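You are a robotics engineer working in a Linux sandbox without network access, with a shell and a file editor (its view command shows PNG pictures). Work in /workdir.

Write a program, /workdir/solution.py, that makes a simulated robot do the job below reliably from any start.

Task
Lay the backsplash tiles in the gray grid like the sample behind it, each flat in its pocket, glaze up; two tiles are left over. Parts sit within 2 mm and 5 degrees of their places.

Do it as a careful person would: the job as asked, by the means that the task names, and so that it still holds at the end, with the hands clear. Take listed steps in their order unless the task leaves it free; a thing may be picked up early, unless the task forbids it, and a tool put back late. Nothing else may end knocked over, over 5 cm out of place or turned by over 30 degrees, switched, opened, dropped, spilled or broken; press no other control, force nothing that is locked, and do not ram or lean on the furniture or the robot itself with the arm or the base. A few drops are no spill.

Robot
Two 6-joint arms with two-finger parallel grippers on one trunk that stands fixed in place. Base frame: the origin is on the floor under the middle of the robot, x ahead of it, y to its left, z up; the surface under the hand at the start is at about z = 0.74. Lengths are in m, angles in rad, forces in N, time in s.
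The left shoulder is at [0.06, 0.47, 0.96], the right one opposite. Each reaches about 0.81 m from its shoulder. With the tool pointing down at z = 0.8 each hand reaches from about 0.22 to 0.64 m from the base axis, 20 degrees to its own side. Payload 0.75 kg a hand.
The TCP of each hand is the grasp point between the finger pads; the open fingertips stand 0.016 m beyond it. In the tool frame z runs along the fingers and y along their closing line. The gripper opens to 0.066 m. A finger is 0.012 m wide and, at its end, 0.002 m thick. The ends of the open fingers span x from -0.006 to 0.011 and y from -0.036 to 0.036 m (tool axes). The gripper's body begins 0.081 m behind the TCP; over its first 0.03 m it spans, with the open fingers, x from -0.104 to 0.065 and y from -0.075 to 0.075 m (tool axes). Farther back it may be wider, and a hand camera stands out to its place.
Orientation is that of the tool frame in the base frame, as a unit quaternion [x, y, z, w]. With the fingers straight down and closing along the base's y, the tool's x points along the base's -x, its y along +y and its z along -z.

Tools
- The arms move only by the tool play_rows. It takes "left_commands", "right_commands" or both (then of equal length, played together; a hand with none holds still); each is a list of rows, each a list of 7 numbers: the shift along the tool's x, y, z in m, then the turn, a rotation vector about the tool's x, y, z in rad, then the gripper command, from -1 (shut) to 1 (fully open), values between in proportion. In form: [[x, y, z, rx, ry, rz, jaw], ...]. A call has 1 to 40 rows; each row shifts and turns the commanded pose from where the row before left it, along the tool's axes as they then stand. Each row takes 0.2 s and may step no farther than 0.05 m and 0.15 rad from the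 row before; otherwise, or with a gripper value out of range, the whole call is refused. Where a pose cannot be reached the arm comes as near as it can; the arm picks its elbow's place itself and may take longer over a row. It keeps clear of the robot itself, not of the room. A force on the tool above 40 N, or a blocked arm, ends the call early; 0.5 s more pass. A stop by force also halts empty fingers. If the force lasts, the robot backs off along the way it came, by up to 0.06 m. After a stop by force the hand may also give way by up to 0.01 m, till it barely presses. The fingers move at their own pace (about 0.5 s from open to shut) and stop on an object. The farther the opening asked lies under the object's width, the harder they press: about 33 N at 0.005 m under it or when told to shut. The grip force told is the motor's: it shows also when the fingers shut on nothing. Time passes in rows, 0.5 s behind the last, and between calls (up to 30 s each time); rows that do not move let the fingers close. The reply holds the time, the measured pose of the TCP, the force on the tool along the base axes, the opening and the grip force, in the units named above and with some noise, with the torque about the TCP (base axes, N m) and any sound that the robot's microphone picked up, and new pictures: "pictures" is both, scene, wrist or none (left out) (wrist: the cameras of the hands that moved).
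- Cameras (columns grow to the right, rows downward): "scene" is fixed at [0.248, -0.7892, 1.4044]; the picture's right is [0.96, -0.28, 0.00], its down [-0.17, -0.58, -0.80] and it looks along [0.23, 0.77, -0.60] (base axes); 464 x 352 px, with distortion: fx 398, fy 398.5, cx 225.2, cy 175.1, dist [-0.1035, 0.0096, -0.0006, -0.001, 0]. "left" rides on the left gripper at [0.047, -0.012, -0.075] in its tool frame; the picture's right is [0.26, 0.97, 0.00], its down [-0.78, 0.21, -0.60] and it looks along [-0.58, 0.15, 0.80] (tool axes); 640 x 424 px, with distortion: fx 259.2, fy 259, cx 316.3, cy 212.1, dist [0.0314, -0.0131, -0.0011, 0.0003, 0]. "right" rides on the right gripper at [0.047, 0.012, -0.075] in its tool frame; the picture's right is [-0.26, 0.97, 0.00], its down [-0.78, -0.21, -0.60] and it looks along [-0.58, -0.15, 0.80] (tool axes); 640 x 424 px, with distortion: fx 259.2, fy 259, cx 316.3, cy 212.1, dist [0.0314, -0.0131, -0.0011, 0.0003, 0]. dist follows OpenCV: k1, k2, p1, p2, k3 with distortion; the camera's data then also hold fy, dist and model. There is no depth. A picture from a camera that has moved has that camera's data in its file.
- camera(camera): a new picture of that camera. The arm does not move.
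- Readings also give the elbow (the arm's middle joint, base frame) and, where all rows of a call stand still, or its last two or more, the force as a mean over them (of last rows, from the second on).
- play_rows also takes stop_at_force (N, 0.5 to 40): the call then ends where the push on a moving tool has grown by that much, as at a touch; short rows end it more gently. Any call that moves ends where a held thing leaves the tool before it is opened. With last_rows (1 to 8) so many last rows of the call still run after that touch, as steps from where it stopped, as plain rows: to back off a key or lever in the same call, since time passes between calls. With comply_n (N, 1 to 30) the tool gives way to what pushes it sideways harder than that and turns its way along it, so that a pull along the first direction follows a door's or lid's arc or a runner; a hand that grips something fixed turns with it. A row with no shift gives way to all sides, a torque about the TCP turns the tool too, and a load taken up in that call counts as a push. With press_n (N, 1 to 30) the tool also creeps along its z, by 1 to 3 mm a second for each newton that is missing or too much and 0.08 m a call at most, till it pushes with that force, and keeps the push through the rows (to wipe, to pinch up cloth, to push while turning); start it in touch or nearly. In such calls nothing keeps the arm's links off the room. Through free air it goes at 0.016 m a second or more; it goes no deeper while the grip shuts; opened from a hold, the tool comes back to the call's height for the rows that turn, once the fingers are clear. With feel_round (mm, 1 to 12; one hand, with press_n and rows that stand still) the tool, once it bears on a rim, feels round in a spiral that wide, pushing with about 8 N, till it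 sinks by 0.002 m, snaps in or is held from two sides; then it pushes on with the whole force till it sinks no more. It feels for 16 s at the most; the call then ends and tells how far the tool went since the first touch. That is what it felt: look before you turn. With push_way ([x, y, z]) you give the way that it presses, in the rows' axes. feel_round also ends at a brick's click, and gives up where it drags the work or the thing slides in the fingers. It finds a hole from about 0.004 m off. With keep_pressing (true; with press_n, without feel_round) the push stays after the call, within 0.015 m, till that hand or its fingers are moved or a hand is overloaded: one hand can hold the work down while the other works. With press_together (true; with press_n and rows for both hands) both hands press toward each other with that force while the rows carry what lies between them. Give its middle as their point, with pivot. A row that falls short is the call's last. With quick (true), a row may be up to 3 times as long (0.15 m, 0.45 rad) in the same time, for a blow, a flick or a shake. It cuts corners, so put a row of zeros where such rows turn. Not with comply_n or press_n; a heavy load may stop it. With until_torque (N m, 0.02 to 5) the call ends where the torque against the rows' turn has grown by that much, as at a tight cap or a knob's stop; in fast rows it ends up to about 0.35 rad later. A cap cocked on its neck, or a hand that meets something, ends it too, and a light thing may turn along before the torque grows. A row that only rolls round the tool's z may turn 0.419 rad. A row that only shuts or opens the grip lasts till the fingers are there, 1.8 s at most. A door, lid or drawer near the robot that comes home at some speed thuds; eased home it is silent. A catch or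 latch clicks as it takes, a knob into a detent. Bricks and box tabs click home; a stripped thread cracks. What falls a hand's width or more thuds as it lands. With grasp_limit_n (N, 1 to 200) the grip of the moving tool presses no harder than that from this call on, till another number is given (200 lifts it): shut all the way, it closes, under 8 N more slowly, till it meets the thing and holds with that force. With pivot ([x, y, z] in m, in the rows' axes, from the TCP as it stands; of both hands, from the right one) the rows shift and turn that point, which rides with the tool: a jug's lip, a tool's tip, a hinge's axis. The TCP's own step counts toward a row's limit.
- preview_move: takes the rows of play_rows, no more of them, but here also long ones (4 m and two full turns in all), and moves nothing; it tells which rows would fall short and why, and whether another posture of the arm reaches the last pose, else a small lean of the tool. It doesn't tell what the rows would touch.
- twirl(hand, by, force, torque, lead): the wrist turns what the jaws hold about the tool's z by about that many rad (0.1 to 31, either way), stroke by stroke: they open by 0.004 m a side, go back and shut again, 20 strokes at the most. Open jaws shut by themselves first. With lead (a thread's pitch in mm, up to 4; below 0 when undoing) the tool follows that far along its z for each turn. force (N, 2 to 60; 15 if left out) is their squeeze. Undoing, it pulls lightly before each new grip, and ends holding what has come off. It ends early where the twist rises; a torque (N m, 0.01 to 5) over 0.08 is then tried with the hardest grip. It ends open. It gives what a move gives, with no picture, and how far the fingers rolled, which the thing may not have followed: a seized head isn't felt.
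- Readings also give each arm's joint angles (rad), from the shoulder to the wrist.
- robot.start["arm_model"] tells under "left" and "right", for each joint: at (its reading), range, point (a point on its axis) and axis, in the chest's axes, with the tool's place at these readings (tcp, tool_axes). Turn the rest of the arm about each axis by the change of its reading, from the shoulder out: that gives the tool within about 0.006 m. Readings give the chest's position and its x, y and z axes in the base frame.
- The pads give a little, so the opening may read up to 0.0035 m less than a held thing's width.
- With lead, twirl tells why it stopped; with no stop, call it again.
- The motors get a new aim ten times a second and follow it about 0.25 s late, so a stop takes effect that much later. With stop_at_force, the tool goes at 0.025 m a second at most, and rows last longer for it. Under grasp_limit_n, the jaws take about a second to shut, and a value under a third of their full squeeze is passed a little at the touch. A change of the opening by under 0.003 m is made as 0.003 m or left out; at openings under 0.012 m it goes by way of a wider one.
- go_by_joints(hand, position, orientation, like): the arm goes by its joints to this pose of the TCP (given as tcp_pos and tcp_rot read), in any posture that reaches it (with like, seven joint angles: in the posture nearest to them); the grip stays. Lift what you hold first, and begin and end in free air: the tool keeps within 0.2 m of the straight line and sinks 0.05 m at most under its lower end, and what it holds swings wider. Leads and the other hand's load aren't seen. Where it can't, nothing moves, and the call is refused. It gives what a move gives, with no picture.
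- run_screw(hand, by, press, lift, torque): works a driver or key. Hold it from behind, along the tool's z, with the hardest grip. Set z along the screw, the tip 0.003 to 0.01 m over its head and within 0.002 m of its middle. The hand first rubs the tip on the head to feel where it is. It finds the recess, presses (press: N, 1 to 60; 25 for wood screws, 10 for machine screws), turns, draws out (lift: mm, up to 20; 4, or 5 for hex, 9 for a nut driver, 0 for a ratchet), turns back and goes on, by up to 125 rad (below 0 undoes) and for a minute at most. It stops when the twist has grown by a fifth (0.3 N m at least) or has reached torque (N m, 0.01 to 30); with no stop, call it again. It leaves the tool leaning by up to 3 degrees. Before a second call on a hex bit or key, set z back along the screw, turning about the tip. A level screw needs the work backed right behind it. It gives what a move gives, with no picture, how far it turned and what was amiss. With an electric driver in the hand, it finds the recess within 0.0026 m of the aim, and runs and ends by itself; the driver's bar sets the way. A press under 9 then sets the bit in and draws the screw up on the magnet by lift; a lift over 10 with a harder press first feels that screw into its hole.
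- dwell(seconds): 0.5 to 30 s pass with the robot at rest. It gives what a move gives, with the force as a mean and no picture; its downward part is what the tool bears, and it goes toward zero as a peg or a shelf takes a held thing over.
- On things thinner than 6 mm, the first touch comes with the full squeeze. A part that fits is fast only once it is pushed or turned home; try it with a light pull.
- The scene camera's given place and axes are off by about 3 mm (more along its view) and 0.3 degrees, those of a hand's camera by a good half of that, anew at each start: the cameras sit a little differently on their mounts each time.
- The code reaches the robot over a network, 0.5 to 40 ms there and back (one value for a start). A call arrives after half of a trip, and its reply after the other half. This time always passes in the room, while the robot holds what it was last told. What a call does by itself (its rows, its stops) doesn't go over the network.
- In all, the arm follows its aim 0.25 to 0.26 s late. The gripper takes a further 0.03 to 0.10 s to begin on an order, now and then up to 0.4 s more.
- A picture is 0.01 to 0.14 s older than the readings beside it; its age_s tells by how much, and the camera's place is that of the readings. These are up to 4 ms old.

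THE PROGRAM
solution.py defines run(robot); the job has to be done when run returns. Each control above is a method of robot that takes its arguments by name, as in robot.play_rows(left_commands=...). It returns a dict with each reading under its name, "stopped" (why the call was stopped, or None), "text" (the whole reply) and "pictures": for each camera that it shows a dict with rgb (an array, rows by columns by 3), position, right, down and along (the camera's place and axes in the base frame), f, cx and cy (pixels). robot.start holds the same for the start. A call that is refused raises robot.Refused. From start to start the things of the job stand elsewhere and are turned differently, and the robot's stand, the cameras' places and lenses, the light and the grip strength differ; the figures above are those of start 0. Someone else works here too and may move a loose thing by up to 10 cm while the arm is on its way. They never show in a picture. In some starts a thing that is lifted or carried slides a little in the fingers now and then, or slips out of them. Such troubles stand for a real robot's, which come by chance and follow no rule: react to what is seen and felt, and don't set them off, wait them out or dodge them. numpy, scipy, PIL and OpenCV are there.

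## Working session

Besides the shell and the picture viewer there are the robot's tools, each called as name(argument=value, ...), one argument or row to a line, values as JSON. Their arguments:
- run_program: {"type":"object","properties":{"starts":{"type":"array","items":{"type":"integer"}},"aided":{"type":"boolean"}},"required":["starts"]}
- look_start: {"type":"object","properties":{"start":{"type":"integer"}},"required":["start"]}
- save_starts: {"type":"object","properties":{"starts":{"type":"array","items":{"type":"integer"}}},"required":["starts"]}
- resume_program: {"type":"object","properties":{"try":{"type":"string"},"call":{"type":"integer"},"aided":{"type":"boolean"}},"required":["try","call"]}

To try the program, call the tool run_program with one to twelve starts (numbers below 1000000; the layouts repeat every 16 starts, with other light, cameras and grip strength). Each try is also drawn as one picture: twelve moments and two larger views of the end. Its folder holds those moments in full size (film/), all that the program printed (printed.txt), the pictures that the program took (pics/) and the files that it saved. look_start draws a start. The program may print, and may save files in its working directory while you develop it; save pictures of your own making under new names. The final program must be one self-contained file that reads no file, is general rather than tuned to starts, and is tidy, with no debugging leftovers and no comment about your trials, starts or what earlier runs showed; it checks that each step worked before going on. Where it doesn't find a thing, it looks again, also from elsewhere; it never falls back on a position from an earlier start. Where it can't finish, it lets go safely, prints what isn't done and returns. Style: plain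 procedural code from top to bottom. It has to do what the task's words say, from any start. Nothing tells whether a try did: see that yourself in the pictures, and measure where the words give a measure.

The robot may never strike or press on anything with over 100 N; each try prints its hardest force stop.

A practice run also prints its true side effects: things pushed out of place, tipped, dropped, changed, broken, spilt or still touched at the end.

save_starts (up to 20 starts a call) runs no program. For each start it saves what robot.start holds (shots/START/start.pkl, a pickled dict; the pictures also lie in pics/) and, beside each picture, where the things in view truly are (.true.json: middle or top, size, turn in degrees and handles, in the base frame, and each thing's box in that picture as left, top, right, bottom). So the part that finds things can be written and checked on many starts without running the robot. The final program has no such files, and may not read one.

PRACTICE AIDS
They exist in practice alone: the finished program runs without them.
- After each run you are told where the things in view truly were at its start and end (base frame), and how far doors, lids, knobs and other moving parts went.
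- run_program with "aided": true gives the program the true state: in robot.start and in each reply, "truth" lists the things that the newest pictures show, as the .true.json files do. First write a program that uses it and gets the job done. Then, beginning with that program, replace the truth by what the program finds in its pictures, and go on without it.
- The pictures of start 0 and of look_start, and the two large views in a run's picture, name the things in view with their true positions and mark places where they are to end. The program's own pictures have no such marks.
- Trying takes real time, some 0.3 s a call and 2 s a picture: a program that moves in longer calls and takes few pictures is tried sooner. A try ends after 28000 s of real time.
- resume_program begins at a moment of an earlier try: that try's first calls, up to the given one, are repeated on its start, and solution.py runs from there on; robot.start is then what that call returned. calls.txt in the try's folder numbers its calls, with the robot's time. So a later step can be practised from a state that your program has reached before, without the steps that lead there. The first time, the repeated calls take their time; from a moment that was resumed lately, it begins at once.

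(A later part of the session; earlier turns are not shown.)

```bash
cd /workdir; cat src/d_plan.py
```

```text
# ---------------------------------------------------------------- room for the hand
DEPTH = 0.004           # the fingertips hold a tile this far below its top
CARRY = 0.782           # the lowest point of hand and load between places
TILTS = (0.05, 0.15, 0.25, 0.33, 0.4, 0.47, 0.54, 0.6)
# How much wider than a tile the fingers open, the margin that they then keep from other things, and the cost.
GAPS = ((0.014, 0.003, 0), (0.007, 0.001, 1), (0.0025, -0.0005, 2))
BODY = np.array([[x, y, -0.081] for x in (-0.104, -0.06, -0.02, 0.02, 0.065) for y in np.linspace(-0.075, 0.075, 7)]
                + [[0.07, y, -0.058] for y in (-0.04, 0, 0.04)]
                + [[x, y, -0.15] for x in (-0.09, 0, 0.07) for y in (-0.07, 0, 0.07)])
PLATE = pose(p=(0, 0, 0.835)), np.array([0.21, 0.7])        # the robot's base plate
FINGER_POINTS = np.vstack(FINGER + [FINGER_EDGES[:, 1]])


def both_fingers(points, opening):
    finger = points + [0, opening / 2, 0]
    return np.vstack([finger, finger * [1, -1, 1]])


def hand_points(opening, tips=True):
    return np.vstack([BODY, both_fingers(FINGER_POINTS[tips | (FINGER_POINTS[:, 2] < 0)], opening)])


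def laid(job):
    return [tile["pocket"] for tile in job["tiles"] if tile["laid"]]


def in_hand(job):
    return [arm["held"]["tile"] for arm in job["arms"].values() if arm["held"]]


def loose(job, skip=None):
    return [tile for tile in job["tiles"] if not tile["laid"] and not any(tile is other for other in [skip, *in_hand(job)])]


def as_boxes(things):
    """Upright boxes for headroom(), from the pose of each one's top and its half sizes."""
    return np.array([inv(on_table(T, T[2, 3])) for T, _ in things]), np.array([half for _, half in things])


def obstacles(job, skip=None):
    """What stands on the table, roughly and with a margin."""
    things = [PLATE] + [(tile["pose"], tile["half"] + 0.003) for tile in loose(job, skip)]
    things.append((raised(job["grid"], THICK if laid(job) else RIB), BOARD + 0.003))
    for front, top in ((-0.05, 0.05), (-0.025, 0.1), (0.004, 0.157)):
        things.append((job["sample"] @ pose(p=(0, (0.1 + front) / 2, top)), np.array([0.136, (0.1 - front) / 2])))
    return as_boxes(things)


def near_things(job, skip, margin):
    """What the fingertips may meet: the board, its ribs and each tile."""
    things = [(job["grid"], BOARD), (raised(job["grid"], RIB), half_size((8, 4)) + GROUT)]
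    things += [(job["grid"] @ seat(k)[0], seat(k)[1]) for k in laid(job)]
    things += [(tile["pose"], tile["half"]) for tile in loose(job, skip)]
    return as_boxes([(T, half + margin) for T, half in things])


def headroom(boxes, points):
    """The least height of the points above whatever lies under them."""
    local = np.einsum("bij,pj->bpi", boxes[0][:, :3, :3], points) + boxes[0][:, None, :3, 3]
    over = (abs(local[..., :2]) < boxes[1][:, None]).all(2)
    return min(points[:, 2].min() - TABLE, local[over, 2].min(initial=1.0))


def reachable(q, margin=1.0):
    room = margin * np.array([0.05, 0.02, 0.3, 0.05, 0.05, 0.06])
    return (q > LOW + room).all() and (q < HIGH - room).all()


def can_stand(arm, boxes, T, opening, tips=True, margin=1.0):
    """The joint angles for a tool pose, if the arm reaches it and can lift from it, and the hand has room."""
    q = joints_for(arm, T)
    fine = (reachable(q, margin) and reachable(joints_for(arm, raised(T, 0.035), q), margin)
            and (T[:3, 3] - HAND * T[:3, 2])[0] > 0.2 and headroom(boxes, carry(T, hand_points(opening, tips))) > 0.003)
    return q if fine else None


# ---------------------------------------------------------------- choosing how to carry a tile
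def quarter_turns(T, half):
    """The tile's frames whose y side fits between the fingers."""
    turned = [(T @ pose(rz(k * np.pi / 2)), half[::-1] if k % 2 else half) for k in range(4)]
    return [(frame, size) for frame, size in turned if 2 * size[1] < OPEN - 0.008]


def grip_pose(half, tilt, back=0.0, skew=0.0, roll=0.0, depth=DEPTH):
    """The tool in a tile's frame, with the fingers leaning by tilt and set back from the middle."""
    R = rx(roll) @ rz(skew) @ leaning(0, tilt)
    along = -back * (half[0] - 0.008) - np.interp(tilt, [0.05, 0.5], [0.0045, 0.001])
    return pose(R, [along, 0, -depth] - R @ TIP)


def grips(job, T, half, skip, rough=False):
    """The ways in which a hand reaches a tile that lies at T. Rough ones lie askew, and serve only to shift it.

    A stretched arm costs more, since it moves in coarser steps."""
    boxes, ways = obstacles(job, skip), []
    twists = [(skew, roll) for skew in np.arange(-0.8, 0.9, 0.2) for roll in (0, -0.1, 0.1)] if rough else [(0, 0)]
    for arm in job["arms"].values():
        for frame, size in quarter_turns(T, half):
            for tilt in TILTS[1::2] if rough else TILTS:
                for back in (0, 0.45, 0.9)[:3 - rough] if size[0] > 0.02 else (0,):
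                    for skew, roll in twists:
                        grip = grip_pose(size, tilt, back, skew, roll, DEPTH + 0.0012 * rough)
                        width = (2 * size[1] + 0.01 * abs(np.sin(skew))) / np.cos(skew)
                        q = can_stand(arm, boxes, frame @ grip, width + 0.014, tips=False) if width < 0.056 else None
                        if q is not None:
                            cost = (np.interp(tilt, [0, 0.4, 0.47, 0.6], [0.6, 0, 0.1, 0.9]) + 50 * back * size[0]
                                    + 6 * abs(skew) + 8 * abs(roll) + 0.025 / (HIGH[1] - q[1])
                                    + np.interp(q[2], [0.5, 0.8, 1.1], [1.0, 0.35, 0]))
                            ways.append(dict(arm=arm, frame=frame, half=size, grip=grip, q=q, width=width, cost=cost,
                                             kind=(arm["hand"], *size.round(4), tilt, back)))
    return ways


def takes(job, tile, rough=False):
    """The ways to take a tile. Where it is hemmed in, the fingers open less and may go less deep."""
    near, ways = [near_things(job, tile, margin) for _, margin, _ in GAPS], []
    for way in grips(job, tile["pose"], tile["half"], tile, rough):
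        choices = []
        for boxes, (gap, margin, cost) in zip(near, GAPS):
            tips = carry(way["frame"] @ way["grip"], both_fingers(FINGER_END, way["width"] + gap))
            short = max(0, margin - headroom(boxes, tips))
            choices.append((cost + 1200 * short, short, gap))
        hemmed, short, gap = min(choices)
        if short < 0.0025:
            ways.append(dict(way, grip=raised(way["grip"], short), gap=gap, hemmed=hemmed, cost=way["cost"] + hemmed))
    return ways


def crowding(job, way):
    """How many of the two fingers come down beside a laid tile."""
    tips = carry(way["frame"] @ way["grip"], both_fingers(FINGER_END, way["width"] + 0.005))
    boxes = near_things(job, None, 0.003)
    return sum(headroom(boxes, finger) < 0.001 for finger in np.split(tips, 2))


def approach(job, way):
    """By which hand and from which side a pocket is reached."""
    return way["arm"]["hand"], round(yaw_of(inv(job["grid"]) @ way["frame"]) / (np.pi / 2)) % 4


def lays(job, tile):
    """The ways to hold a tile in its pocket."""
    middle, half = seat(tile["pocket"])
    others = dict(job, tiles=[other for other in job["tiles"] if other is not tile])
    return [dict(way, cost=way["cost"] + 0.8 * crowding(others, way) + 0.5 * tile["approaches"].count(approach(job, way)))
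            for way in grips(job, job["grid"] @ middle, half, tile)]


def easiest(ways, count):
    return sorted(ways, key=lambda way: way["cost"])[:count]


def swing(a, b):
    return 0.15 * abs(a["q"] - b["q"]).max()


def disc(radius):
    return np.array([[r * np.cos(a), r * np.sin(a), 0] for r in (0, radius / 2, radius) for a in np.arange(0, 6.28, 0.35)])


def free_spots(job, tile):
    """Places on the near part of the table with room for the tile and the fingers, nearest to the middle first."""
    boxes, room = obstacles(job, tile), disc(np.linalg.norm(tile["half"]) + 0.012)
    spots = [np.array([x, y, TABLE + 0.005]) for x in np.arange(0.32, 0.56, 0.03) for y in np.arange(-0.3, 0.31, 0.03)]
    spots.sort(key=lambda spot: np.hypot(spot[0] - 0.33, spot[1]))
    return [spot for spot in spots if headroom(boxes, room + spot) > 0]


def stop_over(job, tile, firsts, seconds):
    """A way to take the tile and a place to set it down, from where it can go on to its pocket."""
    boxes, plans = obstacles(job, tile), []
    firsts = [way for arm in job["arms"].values() for way in easiest([way for way in firsts if way["arm"] is arm], 2)]
    for spot in free_spots(job, tile):
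        for yaw in np.arange(0, 6.28, np.pi / 6):
            T = flat(spot[0], spot[1], yaw, FLOOR)
            for first in firsts:
                q = can_stand(first["arm"], boxes, T @ first["grip"], first["width"] + 0.014, margin=2)
                if q is None:
                    continue
                put = dict(first, frame=T, q=q)
                onward = next((way["cost"] for way in easiest(seconds, 12) for frame, size in quarter_turns(T, first["half"])
                               if np.allclose(size, way["half"])
                               and can_stand(way["arm"], boxes, frame @ way["grip"], way["width"] + 0.014, margin=3) is not None), None)
                if onward is not None:
                    plans.append((first["cost"] + swing(first, put) + onward, first, put))
        if len(plans) > 40:
            break
    return min(plans, key=lambda plan: plan[0]) if plans else None


def plan_move(job, tile, seconds):
    """How to take a tile and where to bring it: (take, put, whether put is its pocket), or None."""
    firsts = takes(job, tile)
    if not firsts:
        return None
    direct = min(((first["hemmed"] + second["cost"] + swing(first, second), first, second) for second in seconds
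                  for first in firsts if first["kind"] == second["kind"]), key=lambda plan: plan[0], default=None)
    least = min(way["hemmed"] for way in firsts) + min(way["cost"] for way in seconds)
    if direct is None or direct[0] > least + 2.0 + 2 * tile["stops"]:
        staged = stop_over(job, tile, firsts, seconds)
        if staged:
            return staged[1], staged[2], False
    return direct and (direct[1], direct[2], True)


# ---------------------------------------------------------------- getting about
def travel(job, arm, T):
    """Go to a tool pose: up, then level and low across the table, drawn in where something is in the way."""
    points = hand_points(arm["width"])
    if arm["held"]:
        points = np.vstack([points, carry(arm["held"]["part"], corners(arm["held"]["half"]))])
    boxes = obstacles(job)
    height = CARRY + 0.015 * any(tile["lost"] or tile["astray"] for tile in loose(job))
    up = np.array([0, -1.0, 0, 0, 1, 0])

    def lowest(q):
        return carry(tool_at(arm, q), points)[:, 2].min()

    rise = straight(arm, raised(tool_at(arm), max(0, height - lowest(arm["q"]))))
    first, last = rise[-1], joints_for(arm, raised(T, max(0, height - lowest(joints_for(arm, T)))))
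    parts = np.linspace(0, 1, 3 + int(abs((last - first) * [10, 10, 10, 7, 7, 7]).max()))[1:-1]
    for draw_in, over in ((0, 0), (0.2, 0), (0.4, 0), (0.6, 0), (0.4, 0.05), (0.5, 0.1), (0.6, 0.16)):
        route = []
        for part in parts:
            bump = np.sin(np.pi * part) ** 0.6
            q = first + (last - first) * part + bump * draw_in * np.array([0, -0.5, 1, 0, -0.5, 0])
            level = lowest(first) + (lowest(last) - lowest(first)) * part + bump * over
            for _ in range(2):
                q = q + up * np.clip((level - lowest(q)) * 0.01 / (lowest(q + 0.01 * up) - lowest(q)), -0.3, 0.3)
            route.append(np.clip(q, LOW, HIGH))
        if min(headroom(boxes, carry(tool_at(arm, q), points)) for q in route) > 0.01:
            break
    trace("travel", draw_in, over, len(parts))  #dbg
    if not follow(job, arm, rise + route + [last] + straight(arm, T, last)[:-1] + [joints_for(arm, T)], 0.04, learn=0):
        return False
    set_aim(job, arm, arm["aim"])
    return abs(miss(arm, np.eye(4), T)[:3]).max() < 0.015


def parking(arm):
    side = SIDE[arm["hand"]]
    return pose(leaning(-0.6 * side, 0), (0.28, 0.36 * side, 0.95))


def park(job, arm):
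    return np.linalg.norm(tool_at(arm)[:3, 3] - parking(arm)[:3, 3]) < 0.03 or travel(job, arm, parking(arm))


def make_way(job, arm):
    """Park the other arm."""
    return all(park(job, other) for other in job["arms"].values() if other is not arm)
```

```bash
cd /workdir; cat src/e_survey.py src/g_run.py
```

```text
# ---------------------------------------------------------------- getting to know the scene
# Where a hand looks from, for the left one: heading, tilt, distance.
GRID_VIEWS = [(-0.8, 0.45, 0.32), (-0.9, 0.15, 0.24), (-1.6, 0.6, 0.22), (-2.2, 0.1, 0.26), (-0.2, 0.1, 0.28),
              (0.0, 0.7, 0.24), (0.7, 0.35, 0.24)]
# The same for the table, with the spot (x, y) that it looks at.
TABLE_VIEWS = [(0.62, 0.22, -0.6, 0.6, 0.27), (0.45, 0.2, -0.9, 0.4, 0.28), (0.54, 0.36, -0.5, 0.45, 0.28),
               (0.68, 0.34, -0.4, 0.75, 0.25)]
MORE_VIEWS = [(0.38, 0.36, -1.2, 0.2, 0.25), (0.35, 0.05, -1.2, 0.3, 0.25),
              (0.58, 0.08, -1.0, 0.6, 0.25), (0.5, 0.25, 0.6, 0.3, 0.22), (0.74, 0.18, -0.8, 0.85, 0.3)]


def viewpoint(arm, x, y, heading, tilt, distance):
    """The tool pose from which the camera sees a spot on the table between the fingers."""
    R, eye = leaning(heading * SIDE[arm["hand"]], tilt), arm["mount"][:3, 3]
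    ray = [0.02, 0, 0.016] - eye
    return pose(R, [x, y, FLOOR] - R @ (eye + distance * ray / np.linalg.norm(ray)))


def can_look(arm, boxes, T, room=0.02):
    return (reachable(joints_for(arm, T), 2) and (T[:3, 3] - HAND * T[:3, 2])[0] > 0.2
            and headroom(boxes, carry(T, hand_points(OPEN))) > room)


def look_from(job, arm, T):
    arm["jaw"] = 1.0
    return look(job, arm) if make_way(job, arm) and travel(job, arm, T) else None


def look_at(job, arm, x, y, heading, tilt, distance, room=0.02):
    """A picture of a spot on the table, from as near to the wanted viewpoint as the arm gets. None if it can't."""
    T, boxes = viewpoint(arm, x, y, heading, tilt, distance), obstacles(job)
    inward = (shoulder(arm["hand"]) - T[:3, 3]) * [1, 1, 0]
    for part in np.arange(0, 0.4, 0.04):
        if can_look(arm, boxes, pose(p=part * inward) @ T, room):
            return look_from(job, arm, pose(p=part * inward) @ T)
    return None


def unlike(tile, new):
    """How much two sightings differ in colour."""
    a, b = tile["tint"], new["tint"]
    return np.linalg.norm(tile["looks"] - new["looks"]) + (np.linalg.norm(a[:2] / a[2] - b[:2] / b[2]) if a[2] * b[2] else 0.1)


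def note_tiles(job, view):
    """Update the list of loose tiles from a view. Returns those that it shows."""
    boards = [(T, BOARD) for T in [*job["places"], job["grid"], mosaic_of(job["sample"])]]
    found, seen = [new for new in loose_tiles(view) if not hidden(view["pose"][:3, 3], new["pose"][None, :3, 3], boards)[0]], []
    for near in (True, False):
        for new in [new for new in found if "tile" not in new]:
            alike = [tile for tile in loose(job) if np.allclose(tile["half"], new["half"]) and not any(tile is other for other in seen)]
            if near:
                alike = [tile for tile in alike if np.linalg.norm(tile["pose"][:2, 3] - new["pose"][:2, 3]) < 0.02]
            else:
                alike = [tile for tile in alike if unlike(tile, new) < 0.6 and (tile["lost"] or is_gone(view, tile))]
            if alike:
                tile = new["tile"] = min(alike, key=lambda tile: unlike(tile, new) - 0.06 * tile["lost"])
                if not near or tile["lost"] or new["weight"] > 0.6 * tile["weight"] and not tile["astray"]:
                    tile.update(pose=new["pose"], weight=new["weight"], lost=False, astray=False)
                tile["samples"].append(new["looks"])
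                tile.update(looks=np.median(tile["samples"], 0), tint=tile["tint"] + new["tint"])
                seen.append(tile)
            elif not near and not job["wanted"]:
                seen.append(dict(new, samples=[new["looks"]], pocket=None, laid=False, checked=False, lost=False, astray=False,
                                 waits=False, stops=0, nudges=0, tries=0, approaches=[]))
                job["tiles"].append(seen[-1])
    if not job["wanted"]:
        job["tiles"] = [tile for tile in job["tiles"] if any(tile is other for other in seen) or not is_gone(view, tile)]
    return seen


def is_gone(view, tile):
    """Whether the view shows bare table where the tile was."""
    colour, table = glaze_colour(view, tile["pose"], tile["half"]), table_colour(view)
    near = np.linalg.norm(view["pose"][:2, 3] - tile["pose"][:2, 3]) < 0.25
    return near and colour is not None and table is not None and np.linalg.norm(hues(colour) - hues(table)) < 0.09


def first_sight(job):
    """Find the grid, and the sample if it shows, in the pictures that the hands take where they start."""
    for hand in ("right", "left"):
        arm = job["arms"][hand]
        view = arm["lens"] = look(job, arm)
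        mount = fit_mount([view], arm["nominal"])
        if mount is not None:
            arm["mount"] = arm["camera"] = mount
        view["pose"] = camera_at(arm, view["q"])
        fit = find_grid(job, view, job["grid"], *((0.08, 16) if job["places"] else (0.25, 180)))
        if fit:
            job["places"] = job["places"] or [on_table(view["pose"] @ fit["pose"], FLOOR)]
            note_sighting(job, arm, view, fit)
            calibrate(job)
            note_sample(job, dict(view, pose=job["grid"] @ inv(fit["pose"])))
    for arm in job["arms"].values():
        set_aim(job, arm, aim_for(arm, arm["q"], np.zeros(6)))


def note_sample(job, view):
    fit = find_sample(view, job["sample"])
    trace("sample", fit and (fit["count"], round(fit["share"], 2), fit["stand"][:2, 3], round(yaw_of(fit["stand"]), 2)))  #dbg
    if fit:
        job["sample"] = fit["stand"]
        for k, seen in sample_colours(view, fit["pose"]).items():
            job["glazes"].setdefault(k, []).append(seen)


def study(job, arm):
    """Look at the grid and the table from many sides: this calibrates the arm and finds the tiles on its side."""
    side, views, count = SIDE[arm["hand"]], [], 0
    for spec in GRID_VIEWS + TABLE_VIEWS:
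        spot = (job["grid"][0, 3], job["grid"][1, 3], *spec) if len(spec) == 3 else (spec[0], spec[1] * side, *spec[2:])
        view = look_at(job, arm, *spot, room=0.02 if count > 2 else 0.04)
        if view is None:
            continue
        views.append(view)
        fit = job["places"] and find_grid(job, view, job["grid"], 0.06, 12)
        if not fit and len(spec) == 3:
            fit = find_grid(job, view, job["grid"], 0.2, 180)
        trace("study", spec, fit and (fit["count"], round(fit["share"], 2)))  #dbg
        if fit:
            place = on_table(view["pose"] @ fit["pose"], FLOOR)
            if not job["places"] or np.linalg.norm(place[:2, 3] - job["grid"][:2, 3]) > (0.015 if count > 2 else 0.04):
                job["places"].append(place)
            note_sighting(job, arm, view, fit)
            count += 1
            if count < 4:
                calibrate(job)
    mount = fit_mount(views, arm["nominal"]) if views else None
    if count < 3 or mount is None:
        return False
    arm["mount"] = mount
    misfit = calibrate(job)
    trace("calibrated", misfit, np.degrees(arm["offsets"]), untwist(inv(arm["mount"]) @ arm["camera"]) * 1000)  #dbg
    job["views"] += views
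    for view in job["views"]:
        view["pose"] = camera_at(view["arm"], view["q"])
    return np.median(misfit) < 6


def read_sample(job):
    """Place the sample and read its colours, till each of its tiles is seen and most are seen twice and not washed out."""
    for hand, aside, distance in (("left", 0, 0.3), ("right", 0, 0.3), ("right", -0.1, 0.2), ("left", 0.1, 0.2), ("left", -0.1, 0.35)):
        view = look_at(job, job["arms"][hand], job["sample"][0, 3] + 0.04, job["sample"][1, 3] + aside, -0.35, 0.9, distance)
        if view is not None:
            note_sample(job, view)
        readings = [job["glazes"].get(k, []) for k in range(len(POCKETS))]
        if all(readings) and np.median([len(reading) for reading in readings]) > 1 \
                and sum(all(washed for _, washed in reading) for reading in readings) < 3:
            break
    return all(readings)


def side_hues(job, tile):
    """The hues of a tile's sides, after a nearer look at them if they have hardly been seen."""
    x, y = tile["pose"][:2, 3]
    for heading in (-0.6, 0.2, -1.4):
        if tile["tint"][2] < 3:
            view = look_at(job, job["arms"]["left" if y > 0 else "right"], x, y, heading, 0.9, 0.19)
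            if view is not None:
                note_tiles(job, view)
    return tile["tint"][:2] / tile["tint"][2] if tile["tint"][2] else tile["looks"][:2]


def match_tiles(job):
    """Give each pocket the tile of its shape that looks most like the sample's."""
    tiles = job["tiles"]
    glazes = np.array([np.median([seen for seen, washed in readings if not washed] or [seen for seen, _ in readings], 0)
                       for _, readings in sorted(job["glazes"].items())])
    cost = np.array([[np.linalg.norm(glaze - tile["looks"]) if np.allclose(np.sort(seat(k)[1]), np.sort(tile["half"])) else 9
                      for tile in tiles] for k, glaze in enumerate(glazes)]).reshape(len(POCKETS), -1)
    for k, glaze in enumerate(glazes):
        # Between near colours, such as cream and white, it tells on which side of their mean each one lies.
        rivals = np.flatnonzero(cost[k] < min(cost[k].min(initial=1), 0.3) + 0.2)
        lean = glaze[:2] - glazes[np.linalg.norm(glazes - glaze, axis=1) < 0.25, :2].mean(0)
        if len(rivals) > 1 and np.linalg.norm(lean) > 0.015:
            seen = np.array([side_hues(job, tiles[n]) for n in rivals])
            cost[k, rivals] = cost[k].min() - (seen - seen.mean(0)) @ lean / np.linalg.norm(lean)
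            trace("rivals", k, lean, seen.tolist(), [true_name(job, tiles[n]) for n in rivals])  #dbg
    for k, n in zip(*linear_sum_assignment(cost)):
        trace("match", k, glazes[k], tiles[n]["looks"], round(cost[k, n], 2), tiles[n]["pose"][:2, 3], true_name(job, tiles[n]))  #dbg
        if cost[k, n] < (0.75 if len(tiles) < len(POCKETS) + SPARE else 1.5):
            tiles[n]["pocket"] = k
            job["wanted"].append(tiles[n])


def search_table(job, done, first):
    """Look over the table from more places, with this hand first, till done() holds."""
    for hand in sorted(SIDE, key=lambda hand: hand != first):
        for x, y, *how in MORE_VIEWS + TABLE_VIEWS:
            if done():
                return True
            view = look_at(job, job["arms"][hand], x, y * SIDE[hand], *how)
            if view is not None:
                note_tiles(job, view)
    return done()


def survey(job):
    """Find the grid, the sample and the tiles. Returns whether the work can begin."""
    first_sight(job)
    for hand in ("right", "left"):
        if not study(job, job["arms"][hand]) and not study(job, job["arms"][hand]):
            print("The", hand, "hand could not measure the grid.")
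            return False
    if not read_sample(job):
        print("The sample could not be read.")
        return False
    for view in job["views"]:
        note_tiles(job, view)
    fewer = "left" if 2 * sum(tile["pose"][1, 3] > job["grid"][1, 3] for tile in job["tiles"]) <= len(job["tiles"]) else "right"
    search_table(job, lambda: len(job["tiles"]) >= len(POCKETS) + SPARE, fewer)
    match_tiles(job)
    job.update(views=[], places=[])
    return True


# ---------------------------------------------------------------- the job
TRIES = 12              # steps that one tile is given


def distrust(job, frame, half):
    """Mark the laid tiles round a place as unchecked, since the fingers or a tile may have touched them."""
    round_about = owners_at(carry(inv(job["grid"]) @ frame, tile_edges(np.ones(3), half + 0.012)[0]))
    for tile in job["wanted"]:
        tile["checked"] = tile["checked"] and tile["pocket"] not in round_about


def advance(job, tile):
    """Do the next step that brings this tile toward its pocket."""
    if tile["lost"] and not find_again(job, tile):
        tile["tries"] += 3
        return
    if tile["laid"]:
        return
    _, aside, height = out_of_pocket(job, tile)
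    if tile["astray"] and aside < 0.006 and height < 0.0065 and tile["nudges"] < 3:
        distrust(job, tile["pose"], tile["half"])
        nudge(job, tile)
        tile.update(lost=True, nudges=tile["nudges"] + 1)
        return
    tile["nudges"] = 0
    seconds = lays(job, tile)
    if not seconds:
        draw_grid_near(job)
        return
    plan = plan_move(job, tile, seconds)
    trace("=====", true_name(job, tile), tile["astray"], plan and (plan[0]["arm"]["hand"], plan[0]["half"], round(plan[0]["hemmed"], 1), round(plan[0]["cost"], 1), round(plan[1]["cost"], 1), plan[2]))  #dbg
    if not (tile["waits"] or tile["astray"]) and (plan is None or plan[0]["hemmed"]):
        tile["waits"] = True
        return
    distrust(job, tile["pose"], tile["half"])
    if plan is None:
        shift_tile(job, tile)
        tile["lost"] = tile["lost"] or tile["astray"]
        return
    first, second, direct = plan
    taken = take(job, tile, first)
    tile["lost"] = tile["lost"] or tile["astray"] and not taken
    if taken and direct:
        distrust(job, second["frame"], second["half"])
        lay(job, tile, second)
    elif taken:
        set_down(job, first["arm"], second["frame"])
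    empty_hand(job, first["arm"])
    if taken and direct and not tile["laid"] and not tile["lost"]:
        seek_grid(job, first["arm"])


def urgency(tile):
    """Strays and checks come first, then the inner pockets, while the fingers have room round them."""
    column, row, width, height = POCKETS[tile["pocket"]]
    outer = (column == 0) + (row == 0) + (column + width == 8) + (row + height == 4)
    return not (tile["lost"] or tile["astray"]), not tile["laid"], tile["waits"], tile["tries"] // 4, outer, width * height


def attempt(job, step, *what):
    """Do a step. Where the robot refuses it or a measurement breaks down, put down what the hands hold and go on."""
    try:
        return step(job, *what)
    except (job["robot"].Refused, ValueError, IndexError, cv2.error) as trouble:
        print("A step was given up:", trouble)
        trace("EXCEPTION", __import__("traceback").format_exc())  #dbg
        for arm in job["arms"].values():
            if step is not empty_hand:
                attempt(job, empty_hand, arm)
        return None


def lay_tiles(job):
    """Work till each tile has been seen seated in its pocket or has used up its steps."""
    while True:
        left = [tile for tile in job["wanted"] if not tile["checked"] and (tile["laid"] or tile["tries"] < TRIES)]
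        if not left:
            return
        tile = min(left, key=urgency)
        if not tile["laid"]:
            tile["tries"] += 1
            attempt(job, advance, tile)
        if tile["laid"] and not attempt(job, check, tile):
            middle, half = seat(tile["pocket"])
            tile.update(laid=False, lost=True, pose=job["grid"] @ middle @ pose(rz(np.pi / 2 * (half[0] < half[1]))))


def run(robot):
    job = dict(robot=robot, arms={hand: new_arm(robot.start, hand) for hand in SIDE}, sightings=[], places=[], views=[],
               grid=flat(0.48, 0, 0, FLOOR), sample=flat(0.68, -0.05, -np.pi / 2, TABLE), glazes={}, tiles=[], wanted=[],
               drawn=np.zeros(3))
    take_readings(job, robot.start)
    if attempt(job, survey):
        for _ in range(3):
            if not attempt(job, draw_grid_near):
                break
        lay_tiles(job)
        for tile in job["wanted"]:
            tile["checked"] = False
        lay_tiles(job)
    for arm in job["arms"].values():
        attempt(job, park, arm)
    for k, (column, row, _, _) in enumerate(POCKETS):
        if k not in laid(job):
            print(f"Not done: no tile is seated in the pocket that begins in row {row + 1}, column {column + 1} of the grid.")
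    if len(laid(job)) == len(POCKETS):
        print("All", len(POCKETS), "tiles are laid and were seen flat in their pockets.")
```

```bash
cd /workdir; cat src/f_work.py
```

```text
# ---------------------------------------------------------------- taking a tile
def nearest_frame(T, half, wanted):
    """The frame of a tile at T that is turned most like the wanted one."""
    period = np.pi / 2 if np.isclose(half[0], half[1]) else np.pi
    return T @ pose(rz(period * np.round(wrap(yaw_of(wanted) - yaw_of(T)) / period)))


def well_seen(fit):
    return fit["share"] > 0.6 and fit["sides"][::2].max() > 0.3 and fit["sides"][1::2].max() > 0.2


def vantage(job, way, skip):
    """A tool pose above a grip, from where the camera sees the tile well and from another side than at the grip."""
    arm, frame, boxes = way["arm"], way["frame"], obstacles(job, skip)
    outline = carry(frame, tile_edges(np.ones(3), way["half"] + 0.004)[0])

    def slant(T):
        eye = (T @ arm["mount"])[:3, 3] - frame[:3, 3]
        return eye[:2] / eye[2]

    def worth(T):
        q = joints_for(arm, T)
        sight = sample(arm["lens"]["free"], project(arm["lens"], carry(inv(T @ arm["mount"]), outline))) > 5
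        fine = reachable(q) and abs(q - way["q"]).max() < 1 and headroom(boxes, carry(T, hand_points(OPEN))) > 0.01
        return 5 * fine + 2 * min(sight.mean(), 0.8) + min(0.45, np.linalg.norm(slant(T) - slant(raised(frame, 0.012) @ way["grip"])))

    return max((pose(p=rz(yaw_of(frame)) @ [ahead, aside, 0.04]) @ frame @ way["grip"]
                for ahead in (0, -0.025, 0.03, 0.055) for aside in (0, -0.045, 0.045)), key=worth)


def sight_tile(job, tile, way):
    """Look at a loose tile from two places, ending right above the grip. Returns its frame, or None."""
    arm, half, was = way["arm"], way["half"], tile["pose"]
    lean = [0.02 if tile["astray"] else 0.005] * 2
    first = look_from(job, arm, vantage(job, way, tile))
    if first is None:
        return None
    seen = any(tile is other for other in note_tiles(job, first))
    frame = nearest_frame(tile["pose"] @ inv(was) @ way["frame"], half, way["frame"])
    fit = fit_tile([first], frame, half, [0.002, 0.002, 0.002, *lean, 0.02] if tile["astray"] else [0.005, 0.005, 0.002, *lean, 0.05],
                   search=8 if seen else 12 if tile["astray"] else 24)
    trace("first", seen, round(fit["share"], 2), fit["sides"], untwist(inv(way["frame"]) @ fit["pose"]) * 1000)  #dbg
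    moved = untwist(inv(way["frame"]) @ fit["pose"])
    tile["lost"] = not seen and not well_seen(fit)
    if not well_seen(fit) or np.linalg.norm(moved[:2]) > 0.015 or abs(moved[5]) > 0.15:
        return None
    above = raised(fit["pose"], way["frame"][2, 3] - fit["pose"][2, 3] + 0.014) @ way["grip"]
    room = headroom(near_things(job, tile, 0.004), carry(above, both_fingers(FINGER_END, OPEN)))
    if not follow(job, arm, straight(arm, raised(above, max(0, 0.008 - room)))):
        return None
    fit = fit_tile([first, look(job, arm)], fit["pose"], half, [0.002, 0.002, 0.003, *lean, 0.02], search=12)
    trace("second", round(fit["share"], 2), fit["sides"], untwist(inv(way["frame"]) @ fit["pose"]) * 1000)  #dbg
    return fit["pose"] if well_seen(fit) else None


def take(job, tile, way):
    """Close the fingers on a loose tile. Returns whether they hold it."""
    arm, part, frame = way["arm"], inv(way["grip"]), sight_tile(job, tile, way)
    if frame is None:
        return False
    set_opening(job, arm, way["width"] + way["gap"], rest=2 if way["hemmed"] else 0)
    height, slope = 0.006 if way["hemmed"] else 0.0015, slope_down(arm, part)
    above = frame @ pose(p=(*(0.4 * height * slope), height))
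    if not (follow(job, arm, straight(arm, raised(above, 0.0015) @ way["grip"]))
            and settle(job, arm, part, above, np.array([0.0015, min(0.001, way["gap"] / 6), 0.0015, 0.015, 0.03, 0.02]), slope)):
        return False
    sink(job, arm, part, frame[2, 3])
    trace("down", way["gap"], miss(arm, inv(way["grip"]), frame) * 1000)  #dbg
    if miss(arm, part, frame)[2] < -0.0025:
        return False
    relax(job, arm)
    set_opening(job, arm, 0, rest=4)
    trace("shut", arm["width"], arm["squeeze"], miss(arm, inv(way["grip"]), frame) * 1000)  #dbg
    grasp = squared(inv(tool_at(arm)) @ frame)
    arm["held"] = dict(tile=tile, half=way["half"], grasp=grasp, part=grasp)
    arm["load"] = 2200 * THICK * 4 * way["half"].prod()
    return gripped(arm)


def squared(part):
    """A held tile's frame in the tool's as the pads leave it: amid the fingers and square to them."""
    turn = np.arctan2(part[2, 0], part[0, 0])
    return pose(ry(-turn) @ np.diag([1.0, -1, -1]), part[:3, 3] * [1, 0, 1])


def gripped(arm):
    return abs(arm["width"] + 0.0012 - 2 * arm["held"]["half"][1]) < 0.003


def let_go(job, arm, gap):
    """Open the fingers this much wider than the tile, and note it as lying right under where it was held."""
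    held = arm["held"]
    upright = pose(rz(np.pi / 2 * (held["half"][0] < held["half"][1])))
    held["tile"].update(pose=on_table(tool_at(arm) @ held["part"] @ upright, FLOOR), weight=0, astray=False)
    relax(job, arm)
    arm["held"], arm["load"] = None, 0.0
    set_opening(job, arm, 2 * held["half"][1] + gap, rest=3)


def see_held(arm, view):
    """Measure anew how the tile sits in the fingers: first as it was taken, then as if it had slid."""
    held, tool = arm["held"], tool_at(arm, view["q"])
    for x, z, pitch, search in ((0.0015, 0.0008, 0.01, 8), (0.005, 0.003, 0.15, 36)):
        fit = fit_tile([view], tool @ held["grasp"], held["half"], [x, 0.0003, z, 0.005, pitch, 0.005], search=search)
        trace("held", round(fit["share"], 2), fit["sides"], untwist(inv(tool @ held["grasp"]) @ fit["pose"]) * 1000)  #dbg
        if fit["share"] > 0.7 and fit["sides"][::2].max() > 0.5:
            held["part"] = inv(tool) @ fit["pose"]
            if search > 8:
                held["grasp"] = squared(held["part"])
            return True
    return False


def set_down(job, arm, frame):
    """Put the held tile on the table at this place. Returns whether it lies there."""
    held = arm["held"]
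    if not (travel(job, arm, raised(frame, CARRY - TABLE) @ inv(held["part"])) and gripped(arm)):
        return False
    see_held(arm, look(job, arm))
    follow(job, arm, straight(arm, raised(frame, 0.006) @ inv(held["part"])))
    sink(job, arm, held["part"], FLOOR)
    trace("set down", miss(arm, held["part"], frame) * 1000)  #dbg
    if miss(arm, held["part"], frame)[2] < -0.007 or not gripped(arm):
        return False
    let_go(job, arm, 0.014)
    held["tile"]["stops"] += 1
    return True


def empty_hand(job, arm):
    """After a step has failed: put down what the hand still holds, or note that it has lost it."""
    held = arm["held"]
    if not held:
        return
    places = [flat(x, y, yaw, FLOOR) for x, y, _ in free_spots(job, held["tile"]) for yaw in np.arange(0, 6.28, np.pi / 6)]
    boxes, tried = obstacles(job), []
    for frame in places:
        if not gripped(arm) or len(tried) > 3:
            break
        q = can_stand(arm, boxes, frame @ inv(held["part"]), OPEN, tips=False, margin=2)
        if q is not None and all(np.linalg.norm(frame[:2, 3] - spot) > 0.08 for spot in tried):
            tried.append(frame[:2, 3])
            if set_down(job, arm, frame):
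                return
    let_go(job, arm, 0.002)
    held["tile"]["lost"] = True
    follow(job, arm, straight(arm, raised(tool_at(arm), 0.012)), learn=0)


def shift_tile(job, tile):
    """Take a tile that no straight grip reaches in a skew one. Draw it nearer, barely lifted, if it lies on the table."""
    for way in easiest(takes(job, tile, rough=True), 1):
        trace("shift", way["arm"]["hand"], way["cost"], way["gap"])  #dbg
        arm, boxes = way["arm"], obstacles(job, tile)
        inward = (shoulder(arm["hand"]) - tile["pose"][:3, 3]) * [1, 1, 0]
        shifts = [rz(turn) @ inward * length / np.linalg.norm(inward) for length in (0.07, 0.04) for turn in (0, 0.4, -0.4, 0.8, -0.8)]
        ring = tile["pose"][:3, 3] + disc(np.linalg.norm(tile["half"])) - [0, 0, 0.005]
        shift = next((shift for shift in shifts if headroom(boxes, ring + shift) > 0), shifts[5])
        take(job, tile, way)
        if arm["held"] and not tile["astray"]:
            end = pose(p=shift) @ tool_at(arm)
            route = straight(arm, raised(tool_at(arm), 0.004))
            route += straight(arm, raised(end, 0.004), route[-1], 0.008)
            follow(job, arm, route + straight(arm, end, route[-1]), 0.012)
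            trace("dragged", arm["width"], shift)  #dbg
            let_go(job, arm, 0.02)
            tile["lost"] = True
        empty_hand(job, arm)


# ---------------------------------------------------------------- laying a tile
def see_grid(job, view, covers=(), guess=None):
    """Measure the grid anew in a near view: about the guess, about its last place, then farther round.

    Returns its pose, or None."""
    eye = inv(view["pose"])
    covers = [(eye @ T, half) for T, half in [*covers, *((tile["pose"], tile["half"]) for tile in loose(job))]]
    for start, shift, turn, search in [(guess, 0.0015, 0.004, 12), (job["grid"], 0.004, 0.012, 26), (None, 0.002, 0.006, 14)]:
        if search == 14:
            found = find_grid(job, view, job["grid"], 0.13, 48, covers)
            trace("grid searched", found and (found["count"], round(found["share"], 2)))  #dbg
            start = found and on_table(view["pose"] @ found["pose"], FLOOR)
        if start is None:
            continue
        fit = fit_grid(view, eye @ start, [shift, shift, shift * 0.6, 0.003, 0.003, turn], (2, 1.5, 1.5), laid(job), covers, search)
        trace("grid", search, fit["count"], round(fit["share"], 2), round(fit["least"], 2), untwist(inv(start) @ view["pose"] @ fit["pose"]) * 1000)  #dbg
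        if fit["count"] >= 24 and (fit["least"] > 0.62 or fit["share"] > 0.82):
            job["grid"] = on_table(view["pose"] @ fit["pose"], FLOOR)
            return view["pose"] @ fit["pose"]
    return None


def seek_grid(job, arm):
    """Look for the grid from farther off."""
    for spec in GRID_VIEWS:
        view = look_at(job, arm, *job["grid"][:2, 3], *spec)
        fit = view and find_grid(job, view, job["grid"], 0.16, 180)
        if fit:
            job["grid"] = on_table(view["pose"] @ fit["pose"], FLOOR)
            return True
    return False


def sight_pocket(job, arm, guess=None):
    """Look at the held tile and at the grid under it. Returns the grid's pose, or None."""
    view = look(job, arm)
    if not (gripped(arm) and see_held(arm, view)):
        return None
    return see_grid(job, view, [(tool_at(arm, view["q"]) @ arm["held"]["part"], arm["held"]["half"])], guess)


def hover(job, arm, in_grid):
    """Carry the held tile till it is seen to hang over its pocket. Returns the grid's pose, or None."""
    for _ in range(3):
        tool = job["grid"] @ in_grid @ inv(arm["held"]["part"])
        if can_stand(arm, obstacles(job), tool, 2 * arm["held"]["half"][1], tips=False, margin=0.3) is None:
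            return None
        if not travel(job, arm, raised(tool, 0.022)):
            return None
        grid = sight_pocket(job, arm)
        if grid is None or np.linalg.norm(miss(arm, arm["held"]["part"], grid @ in_grid)[:2]) < 0.012:
            return grid
    return None


def offside(arm, frame):
    """How far the held tile's lower corners stand beside those of this frame, and its middle above it."""
    points = corners(arm["held"]["half"])
    off = carry(inv(frame) @ tool_at(arm) @ arm["held"]["part"], points) - points
    return abs(off[:, :2]).max(), off[:, 2].mean()


def lower(job, arm, in_grid, rest):
    """Line the held tile up with its pocket by sight and lower it between the ribs, to this height above the floor.

    Returns whether it is where it drops into place when let go."""
    under, allowed = pose(p=(0, 0, -THICK)), np.array([0.00035, 0.00035, 0.0012, 0.015, 0.02, 0.0004 / arm["held"]["half"].max()])
    grid, high = hover(job, arm, in_grid), True
    for n in range(6):
        if grid is None or not gripped(arm):
            return False
        part, target = arm["held"]["part"] @ under, grid @ in_grid @ under
        slope = slope_down(arm, part)
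        above = pose(p=(*(0.0028 * slope), 0.0075))
        if high:
            follow(job, arm, straight(arm, raised(target, 0.016) @ inv(part)))
            settle(job, arm, part, raised(target, 0.016), np.array([0.0008, 0.0008, 0.002, 0.03, 0.03, 0.015]), tries=5)
        follow(job, arm, straight(arm, target @ above @ inv(part)), learn=0)
        settle(job, arm, part, target @ above, 2.5 * allowed, slope, 3)
        grid = sight_pocket(job, arm, grid) if gripped(arm) else None
        if grid is None:
            return False
        part, target = arm["held"]["part"] @ under, grid @ in_grid @ under
        high = offside(arm, grid @ in_grid)[1] > THICK - 0.0015
        if high or not settle(job, arm, part, target @ above, allowed, slope, 10) and n < 2:
            trace("again", high, miss(arm, part, target) * 1000)  #dbg
            continue
        trace("over", n, rest, miss(arm, part, target) * 1000, slope, arm["q"], true_offset(job, arm["held"]["tile"]))  #dbg
        sink(job, arm, part, target[2, 3] + rest)
        if 0.003 < offside(arm, grid @ in_grid)[1] < 0.0038:
            sink(job, arm, part, target[2, 3] + 0.001)
        aside, height = offside(arm, grid @ in_grid)
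        trace("landed" if height < 0.003 and aside < 0.0018 else "blocked", miss(arm, part, target) * 1000, round(aside * 1000, 1), true_offset(job, arm["held"]["tile"]))  #dbg
        if height < 0.003 and aside < 0.0018:
            return gripped(arm)
        grid = sight_pocket(job, arm, grid)
        if grid is not None:
            aside, height = offside(arm, grid @ in_grid)
            trace("seen", round(aside * 1000, 1), round(height * 1000, 1), true_offset(job, arm["held"]["tile"]))  #dbg
            if height < 0.0062 and aside < 0.0009 + 0.00015 * n:
                return True
    return False


def lay(job, tile, way):
    """Put the held tile into its pocket and let go."""
    arm, crowded = way["arm"], crowding(job, way)
    tile["approaches"].append(approach(job, way))
    if not lower(job, arm, inv(job["grid"]) @ way["frame"], 0.0018 if crowded else 0.001):
        return
    let_go(job, arm, 0.0016 if crowded else 0.005)
    trace("released", crowded, arm["width"], true_offset(job, tile))  #dbg
    tile["laid"] = True
    follow(job, arm, straight(arm, raised(tool_at(arm), 0.012)), learn=0)


def reach_over(job, arm, in_grid, grip, opening):
    """Bring the empty hand over a frame on the grid, by sight. Returns that frame in the room, or None."""
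    set_opening(job, arm, opening, rest=0)
    if not (make_way(job, arm) and travel(job, arm, raised(job["grid"] @ in_grid, 0.03) @ grip)):
        return None
    grid = see_grid(job, look(job, arm))
    if grid is None or np.linalg.norm(miss(arm, inv(grip), grid @ in_grid)[:2]) > 0.012:
        seek_grid(job, arm)
        return None
    return grid @ in_grid if follow(job, arm, straight(arm, raised(grid @ in_grid, 0.008) @ grip)) else None


def out_of_pocket(job, tile):
    """A tile's upper corners in its pocket's frame, and how far they stand beside and above their places."""
    middle, half = seat(tile["pocket"])
    points = carry(inv(job["grid"] @ middle) @ tile["pose"], corners(tile["half"], 0))
    return points, abs(abs(points[:, :2]) - half).max(), points[:, 2].max()


def nudge(job, tile):
    """Push a tile that has caught on a rib into its pocket: the shut fingers skim the mosaic and meet its raised edge."""
    (middle, half), (points, aside, _), sides = seat(tile["pocket"]), out_of_pocket(job, tile), []
    for out in SIDES:
        ends, reach = points[np.argsort(points @ out)[2:]], abs(out[:2]) @ half
        caught = np.maximum(ends @ out - reach + 0.5 * ends[:, 2], 0.0005)
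        spot = (0.2 + 0.6 * caught / caught.sum()) @ ends * [1, 1, 0]
        sides.append((caught.sum() + caught.max(), pose(rz(np.arctan2(out[1], out[0])), spot + out * (reach - spot @ out))))
    edge, boxes = middle @ max(sides, key=lambda side: side[0])[1], obstacles(job, tile)
    ways = [(2 * abs(skew) + abs(tilt - 0.2), arm, pose(rz(turn + skew)) @ grip_pose(np.zeros(2), tilt, depth=-0.0005))
            for arm in job["arms"].values() for turn in (-np.pi / 2, np.pi / 2) for skew in np.arange(-0.8, 0.9, 0.2) for tilt in TILTS]
    ways = [way for way in ways if can_stand(way[1], boxes, job["grid"] @ edge @ way[2], 0, False, 1.5) is not None]
    trace("nudge", ways and min(way[0] for way in ways), round(np.degrees(yaw_of(edge))), edge[:2, 3] * 1000 - middle[:2, 3] * 1000, true_offset(job, tile))  #dbg
    if not ways:
        return
    _, arm, grip = min(ways, key=lambda way: way[0])
    edge = reach_over(job, arm, edge, grip, 0)
    if edge is None:
        return
    allowed = np.array([0.0005, 0.002, 0.0005, 0.05, 0.05, 0.05])
    for away, height in ((aside + 0.006, 0.005), (aside + 0.005, 0.0005), (0.002 + aside / 2, 0), (0.0012, 0)):
        target = edge @ pose(p=(away, 0, height))
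        if not follow(job, arm, straight(arm, target @ grip), 0.008):
            break
        settle(job, arm, inv(grip), target, allowed * (1 + 300 * away), tries=3)
        trace("nudged", miss(arm, inv(grip), target) * 1000, true_offset(job, tile))  #dbg
    follow(job, arm, straight(arm, edge @ pose(p=(0.004, 0, 0.012)) @ grip), learn=0)


# ---------------------------------------------------------------- checking, and finding what has gone astray
def over_board(job, point, margin=0.0):
    return (abs(carry(inv(job["grid"]), point))[:2] < BOARD + margin).all()


def near_views(job, spot, distance):
    """Pictures of a spot from three sides. Over the grid, their places are measured by it."""
    boxes, ways, slants, views = obstacles(job), [], [], []
    for arm in job["arms"].values():
        for heading in np.arange(-2.4, 1.3, 0.3):
            for tilt in np.arange(0, 0.95, 0.1):
                T = viewpoint(arm, *spot[:2], heading, tilt, distance)
                if can_look(arm, boxes, T, 0.012):
                    eye = (T @ arm["mount"])[:3, 3] - [*spot[:2], FLOOR]
                    ways.append((arm, T, joints_for(arm, T), eye[:2] / eye[2]))

    def worth(way):
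        arm, _, q, slant = way
        apart = min([0.55] + [np.linalg.norm(slant - other) for other in slants])
        return apart - 0.5 * abs(np.linalg.norm(slant) - 0.3) - 0.1 * abs(q - arm["q"]).max()

    while ways and len(views) < 3 and len(slants) < 5:
        arm, T, _, slant = max(ways, key=worth)
        slants.append(slant)
        view = look_from(job, arm, T)
        grid = view and (see_grid(job, view) if over_board(job, spot, 0.03) else job["grid"])
        trace("near", arm["hand"], slant, grid is not None)  #dbg
        if grid is not None:
            views.append(dict(view, pose=inv(grid) @ view["pose"]))
    return [dict(view, pose=job["grid"] @ view["pose"]) for view in views]


def is_seated(job, views, tile):
    """Whether the views show the tile flat in its pocket, glaze up."""
    middle, half = seat(tile["pocket"])
    T = job["grid"] @ middle
    others = [(job["grid"] @ seat(k)[0], seat(k)[1] - 0.002) for k in laid(job) if k != tile["pocket"]]
    home = fit_tile(views, T, half, [0.0003, 0.0003, 0.0003, 0.003, 0.003, 0.006], (2, 1.5, 1.5), others=others)
    free = fit_tile(views, raised(T, 0.001), half, [0.002, 0.002, 0.0015, 0.08, 0.08, 0.04], search=12, others=others)
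    colour = off_colour(views, T, dict(tile, half=half))
    trace_seat(job, views, tile)  #dbg
    trace("seat", tile["pocket"], len(views), round(home["share"], 2), home["sides"], round(free["share"], 2), free["sides"], untwist(inv(T) @ free["pose"]) * 1000, round(colour, 2), true_offset(job, tile))  #dbg
    risen = carry(inv(T) @ free["pose"], corners(half, 0))[:, 2].max() > 0.0028
    return home["sides"].min() > 0.3 and home["share"] > max(0.68, free["share"] - (0.08 if risen else 0.25)) and colour < 0.6


def check(job, tile):
    """Look at a laid tile, and at the other unchecked ones that show beside it. Returns whether it is seated."""
    views = [] if tile["checked"] else near_views(job, (job["grid"] @ seat(tile["pocket"])[0])[:3, 3], 0.16)
    for other in job["tiles"]:
        if other["laid"] and not other["checked"] and len(views) > 1:
            other["checked"] = is_seated(job, views, other)
    return tile["checked"]


def find_stray(job, views, tile, spot):
    """The pose of a tile that lies in any way near a spot: on the grid, on other tiles, or against them. Or None."""
    known = [(job["grid"] @ seat(k)[0])[:3, 3] for k in laid(job)] + [other["pose"][:3, 3] for other in loose(job, tile) if not other["lost"]]
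    found = []
    for T in likely_places(views, tile, spot, 12):
        fit = fit_tile(views, T, tile["half"], [0.003, 0.003, 0.004, 0.2, 0.2, 0.08], (6, 5, 4, 3, 2, 2, 2))
        middle, colour = fit["pose"][:3, 3], off_colour(views, fit["pose"], tile)
        trace("stray?", round(fit["share"], 2), fit["sides"], round(colour, 2), untwist(inv(job["grid"]) @ fit["pose"]) * 1000)  #dbg
        if (fit["share"] > 0.65 and fit["sides"].min() > 0.2 and colour < 0.5
                and middle[2] > FLOOR + (THICK - 0.001 if over_board(job, middle) else -0.004)
                and all(np.linalg.norm(middle - other) > 0.008 for other in known)):
            found.append((fit["share"] - 0.4 * colour, fit["pose"]))
    return max(found, key=lambda entry: entry[0])[1] if found else None


def find_near(job, tile, spot):
    """Look for a lost tile round a spot. Returns whether it is found, be it in its pocket after all."""
    views = near_views(job, spot, 0.18)
    for view in views:
        note_tiles(job, view)
    if not tile["lost"] or len(views) < 2:
        return not tile["lost"]
    seated = is_seated(job, views, tile)
    if not seated:
        T = find_stray(job, views, tile, spot)
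        trace_stray(job, views, tile, spot, T)  #dbg
        if T is None:
            return False
        tile["pose"] = T
        _, aside, height = out_of_pocket(job, tile)
        seated = aside < 0.0013 and height < 0.0026
    tile.update(lost=False, astray=not seated, laid=seated, checked=seated)
    return True


def find_again(job, tile):
    """Look for a tile that is not where it was: round that place first, then all over the table and the grid."""
    hand = "left" if tile["pose"][1, 3] > 0 else "right"
    return (find_near(job, tile, tile["pose"][:3, 3]) or search_table(job, lambda: not tile["lost"], hand)
            or any(find_near(job, tile, carry(job["grid"], np.array([x, 0, 0]))) for x in (-0.06, 0.06)))


# ---------------------------------------------------------------- drawing the grid within reach
def hardest_pocket(job, shift):
    """The cost of the best grip at the worst empty pocket, were the grid shifted so."""
    moved = dict(job, grid=pose(p=shift) @ job["grid"])
    return max(min((way["cost"] for way in grips(moved, moved["grid"] @ seat(k)[0], seat(k)[1], None)), default=9)
               for k in range(len(POCKETS)) if k not in laid(job))


def wanted_shift(job):
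    """The least shift of the grid, over free table, that brings its empty pockets within reach. None if none helps.

    All shifts together stay under 5 cm, unless a pocket can't be reached at all."""
    boxes = [part[:-4] for part in obstacles(job)]
    outline = carry(job["grid"], tile_edges(np.ones(3), BOARD + 0.008)[0]) - [0, 0, 0.005]
    best = hardest_pocket(job, np.zeros(3)) - 0.3, None
    for length in (0.02, 0.032, 0.042, 0.07, 0.1):
        if best[0] < (1.7 if length < 0.05 else 8):
            break
        for bearing in np.radians([180, 158, 202, 135, 225]):
            shift = length * np.array([np.cos(bearing), np.sin(bearing), 0]) - job["drawn"]
            cost = hardest_pocket(job, shift) + 0.6 * (headroom(boxes, outline + shift) < 0)
            best = (cost, shift) if cost < best[0] else best
    return best[1]


def draw_grid_near(job):
    """Where some pockets are hard to reach, pinch a rib between empty ones and slide the grid nearer.

    Returns whether it has tried that."""
    shift = wanted_shift(job)
    if shift is None:
        return False
    boxes, ways, toward = obstacles(job), [], shift / np.linalg.norm(shift)
    around = np.array([[x, y, 0] for x in (-0.016, 0.014) for y in (-0.013, 0.013)])
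    for point, along in zip(*rib_points([0.5])):
        for turn in (0, np.pi):
            rib = pose(rz(np.arctan2(along[1], along[0]) + turn), point)
            lever = job["grid"][:3, :3] @ point
            if np.isin(owners_at(carry(rib, around)), laid(job)).any():
                continue
            for arm in job["arms"].values():
                for tilt in TILTS[:6]:
                    grip = grip_pose(np.zeros(2), tilt, depth=0)
                    if all(can_stand(arm, boxes, pose(p=part * shift) @ job["grid"] @ rib @ grip, 0.016, False, 2) is not None for part in (0, 1)):
                        ways.append((3 * abs(np.cross(lever, toward)[2]) - lever @ toward + 0.05 * tilt, arm, rib, grip))
    if not ways:
        return False
    _, arm, rib, grip = min(ways, key=lambda way: way[0])
    rib, before = reach_over(job, arm, rib, grip, 0.016), job["grid"][:3, 3]
    if rib is None:
        return True
    settle(job, arm, inv(grip), raised(rib, 0.005), np.array([0.002, 0.001, 0.002, 0.03, 0.03, 0.03]))
    sink(job, arm, inv(grip), rib[2, 3] - 0.0005)
    relax(job, arm)
    set_opening(job, arm, 0, rest=4)
    trace("pinched", arm["width"], miss(arm, inv(grip), rib) * 1000, shift)  #dbg
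    follow(job, arm, straight(arm, pose(p=shift) @ tool_at(arm), step=0.006), 0.006, learn=0)
    trace("pulled", arm["width"], miss(arm, inv(grip), pose(p=shift) @ rib) * 1000)  #dbg
    relax(job, arm)
    set_opening(job, arm, 0.012, rest=4)
    job["grid"] = pose(p=shift) @ job["grid"]
    seek_grid(job, arm)
    moved = job["grid"][:3, 3] - before
    job["drawn"] += moved if np.linalg.norm(moved - shift) < 0.025 else shift
    trace("drawn", job["drawn"] * 1000)  #dbg
    return True
```

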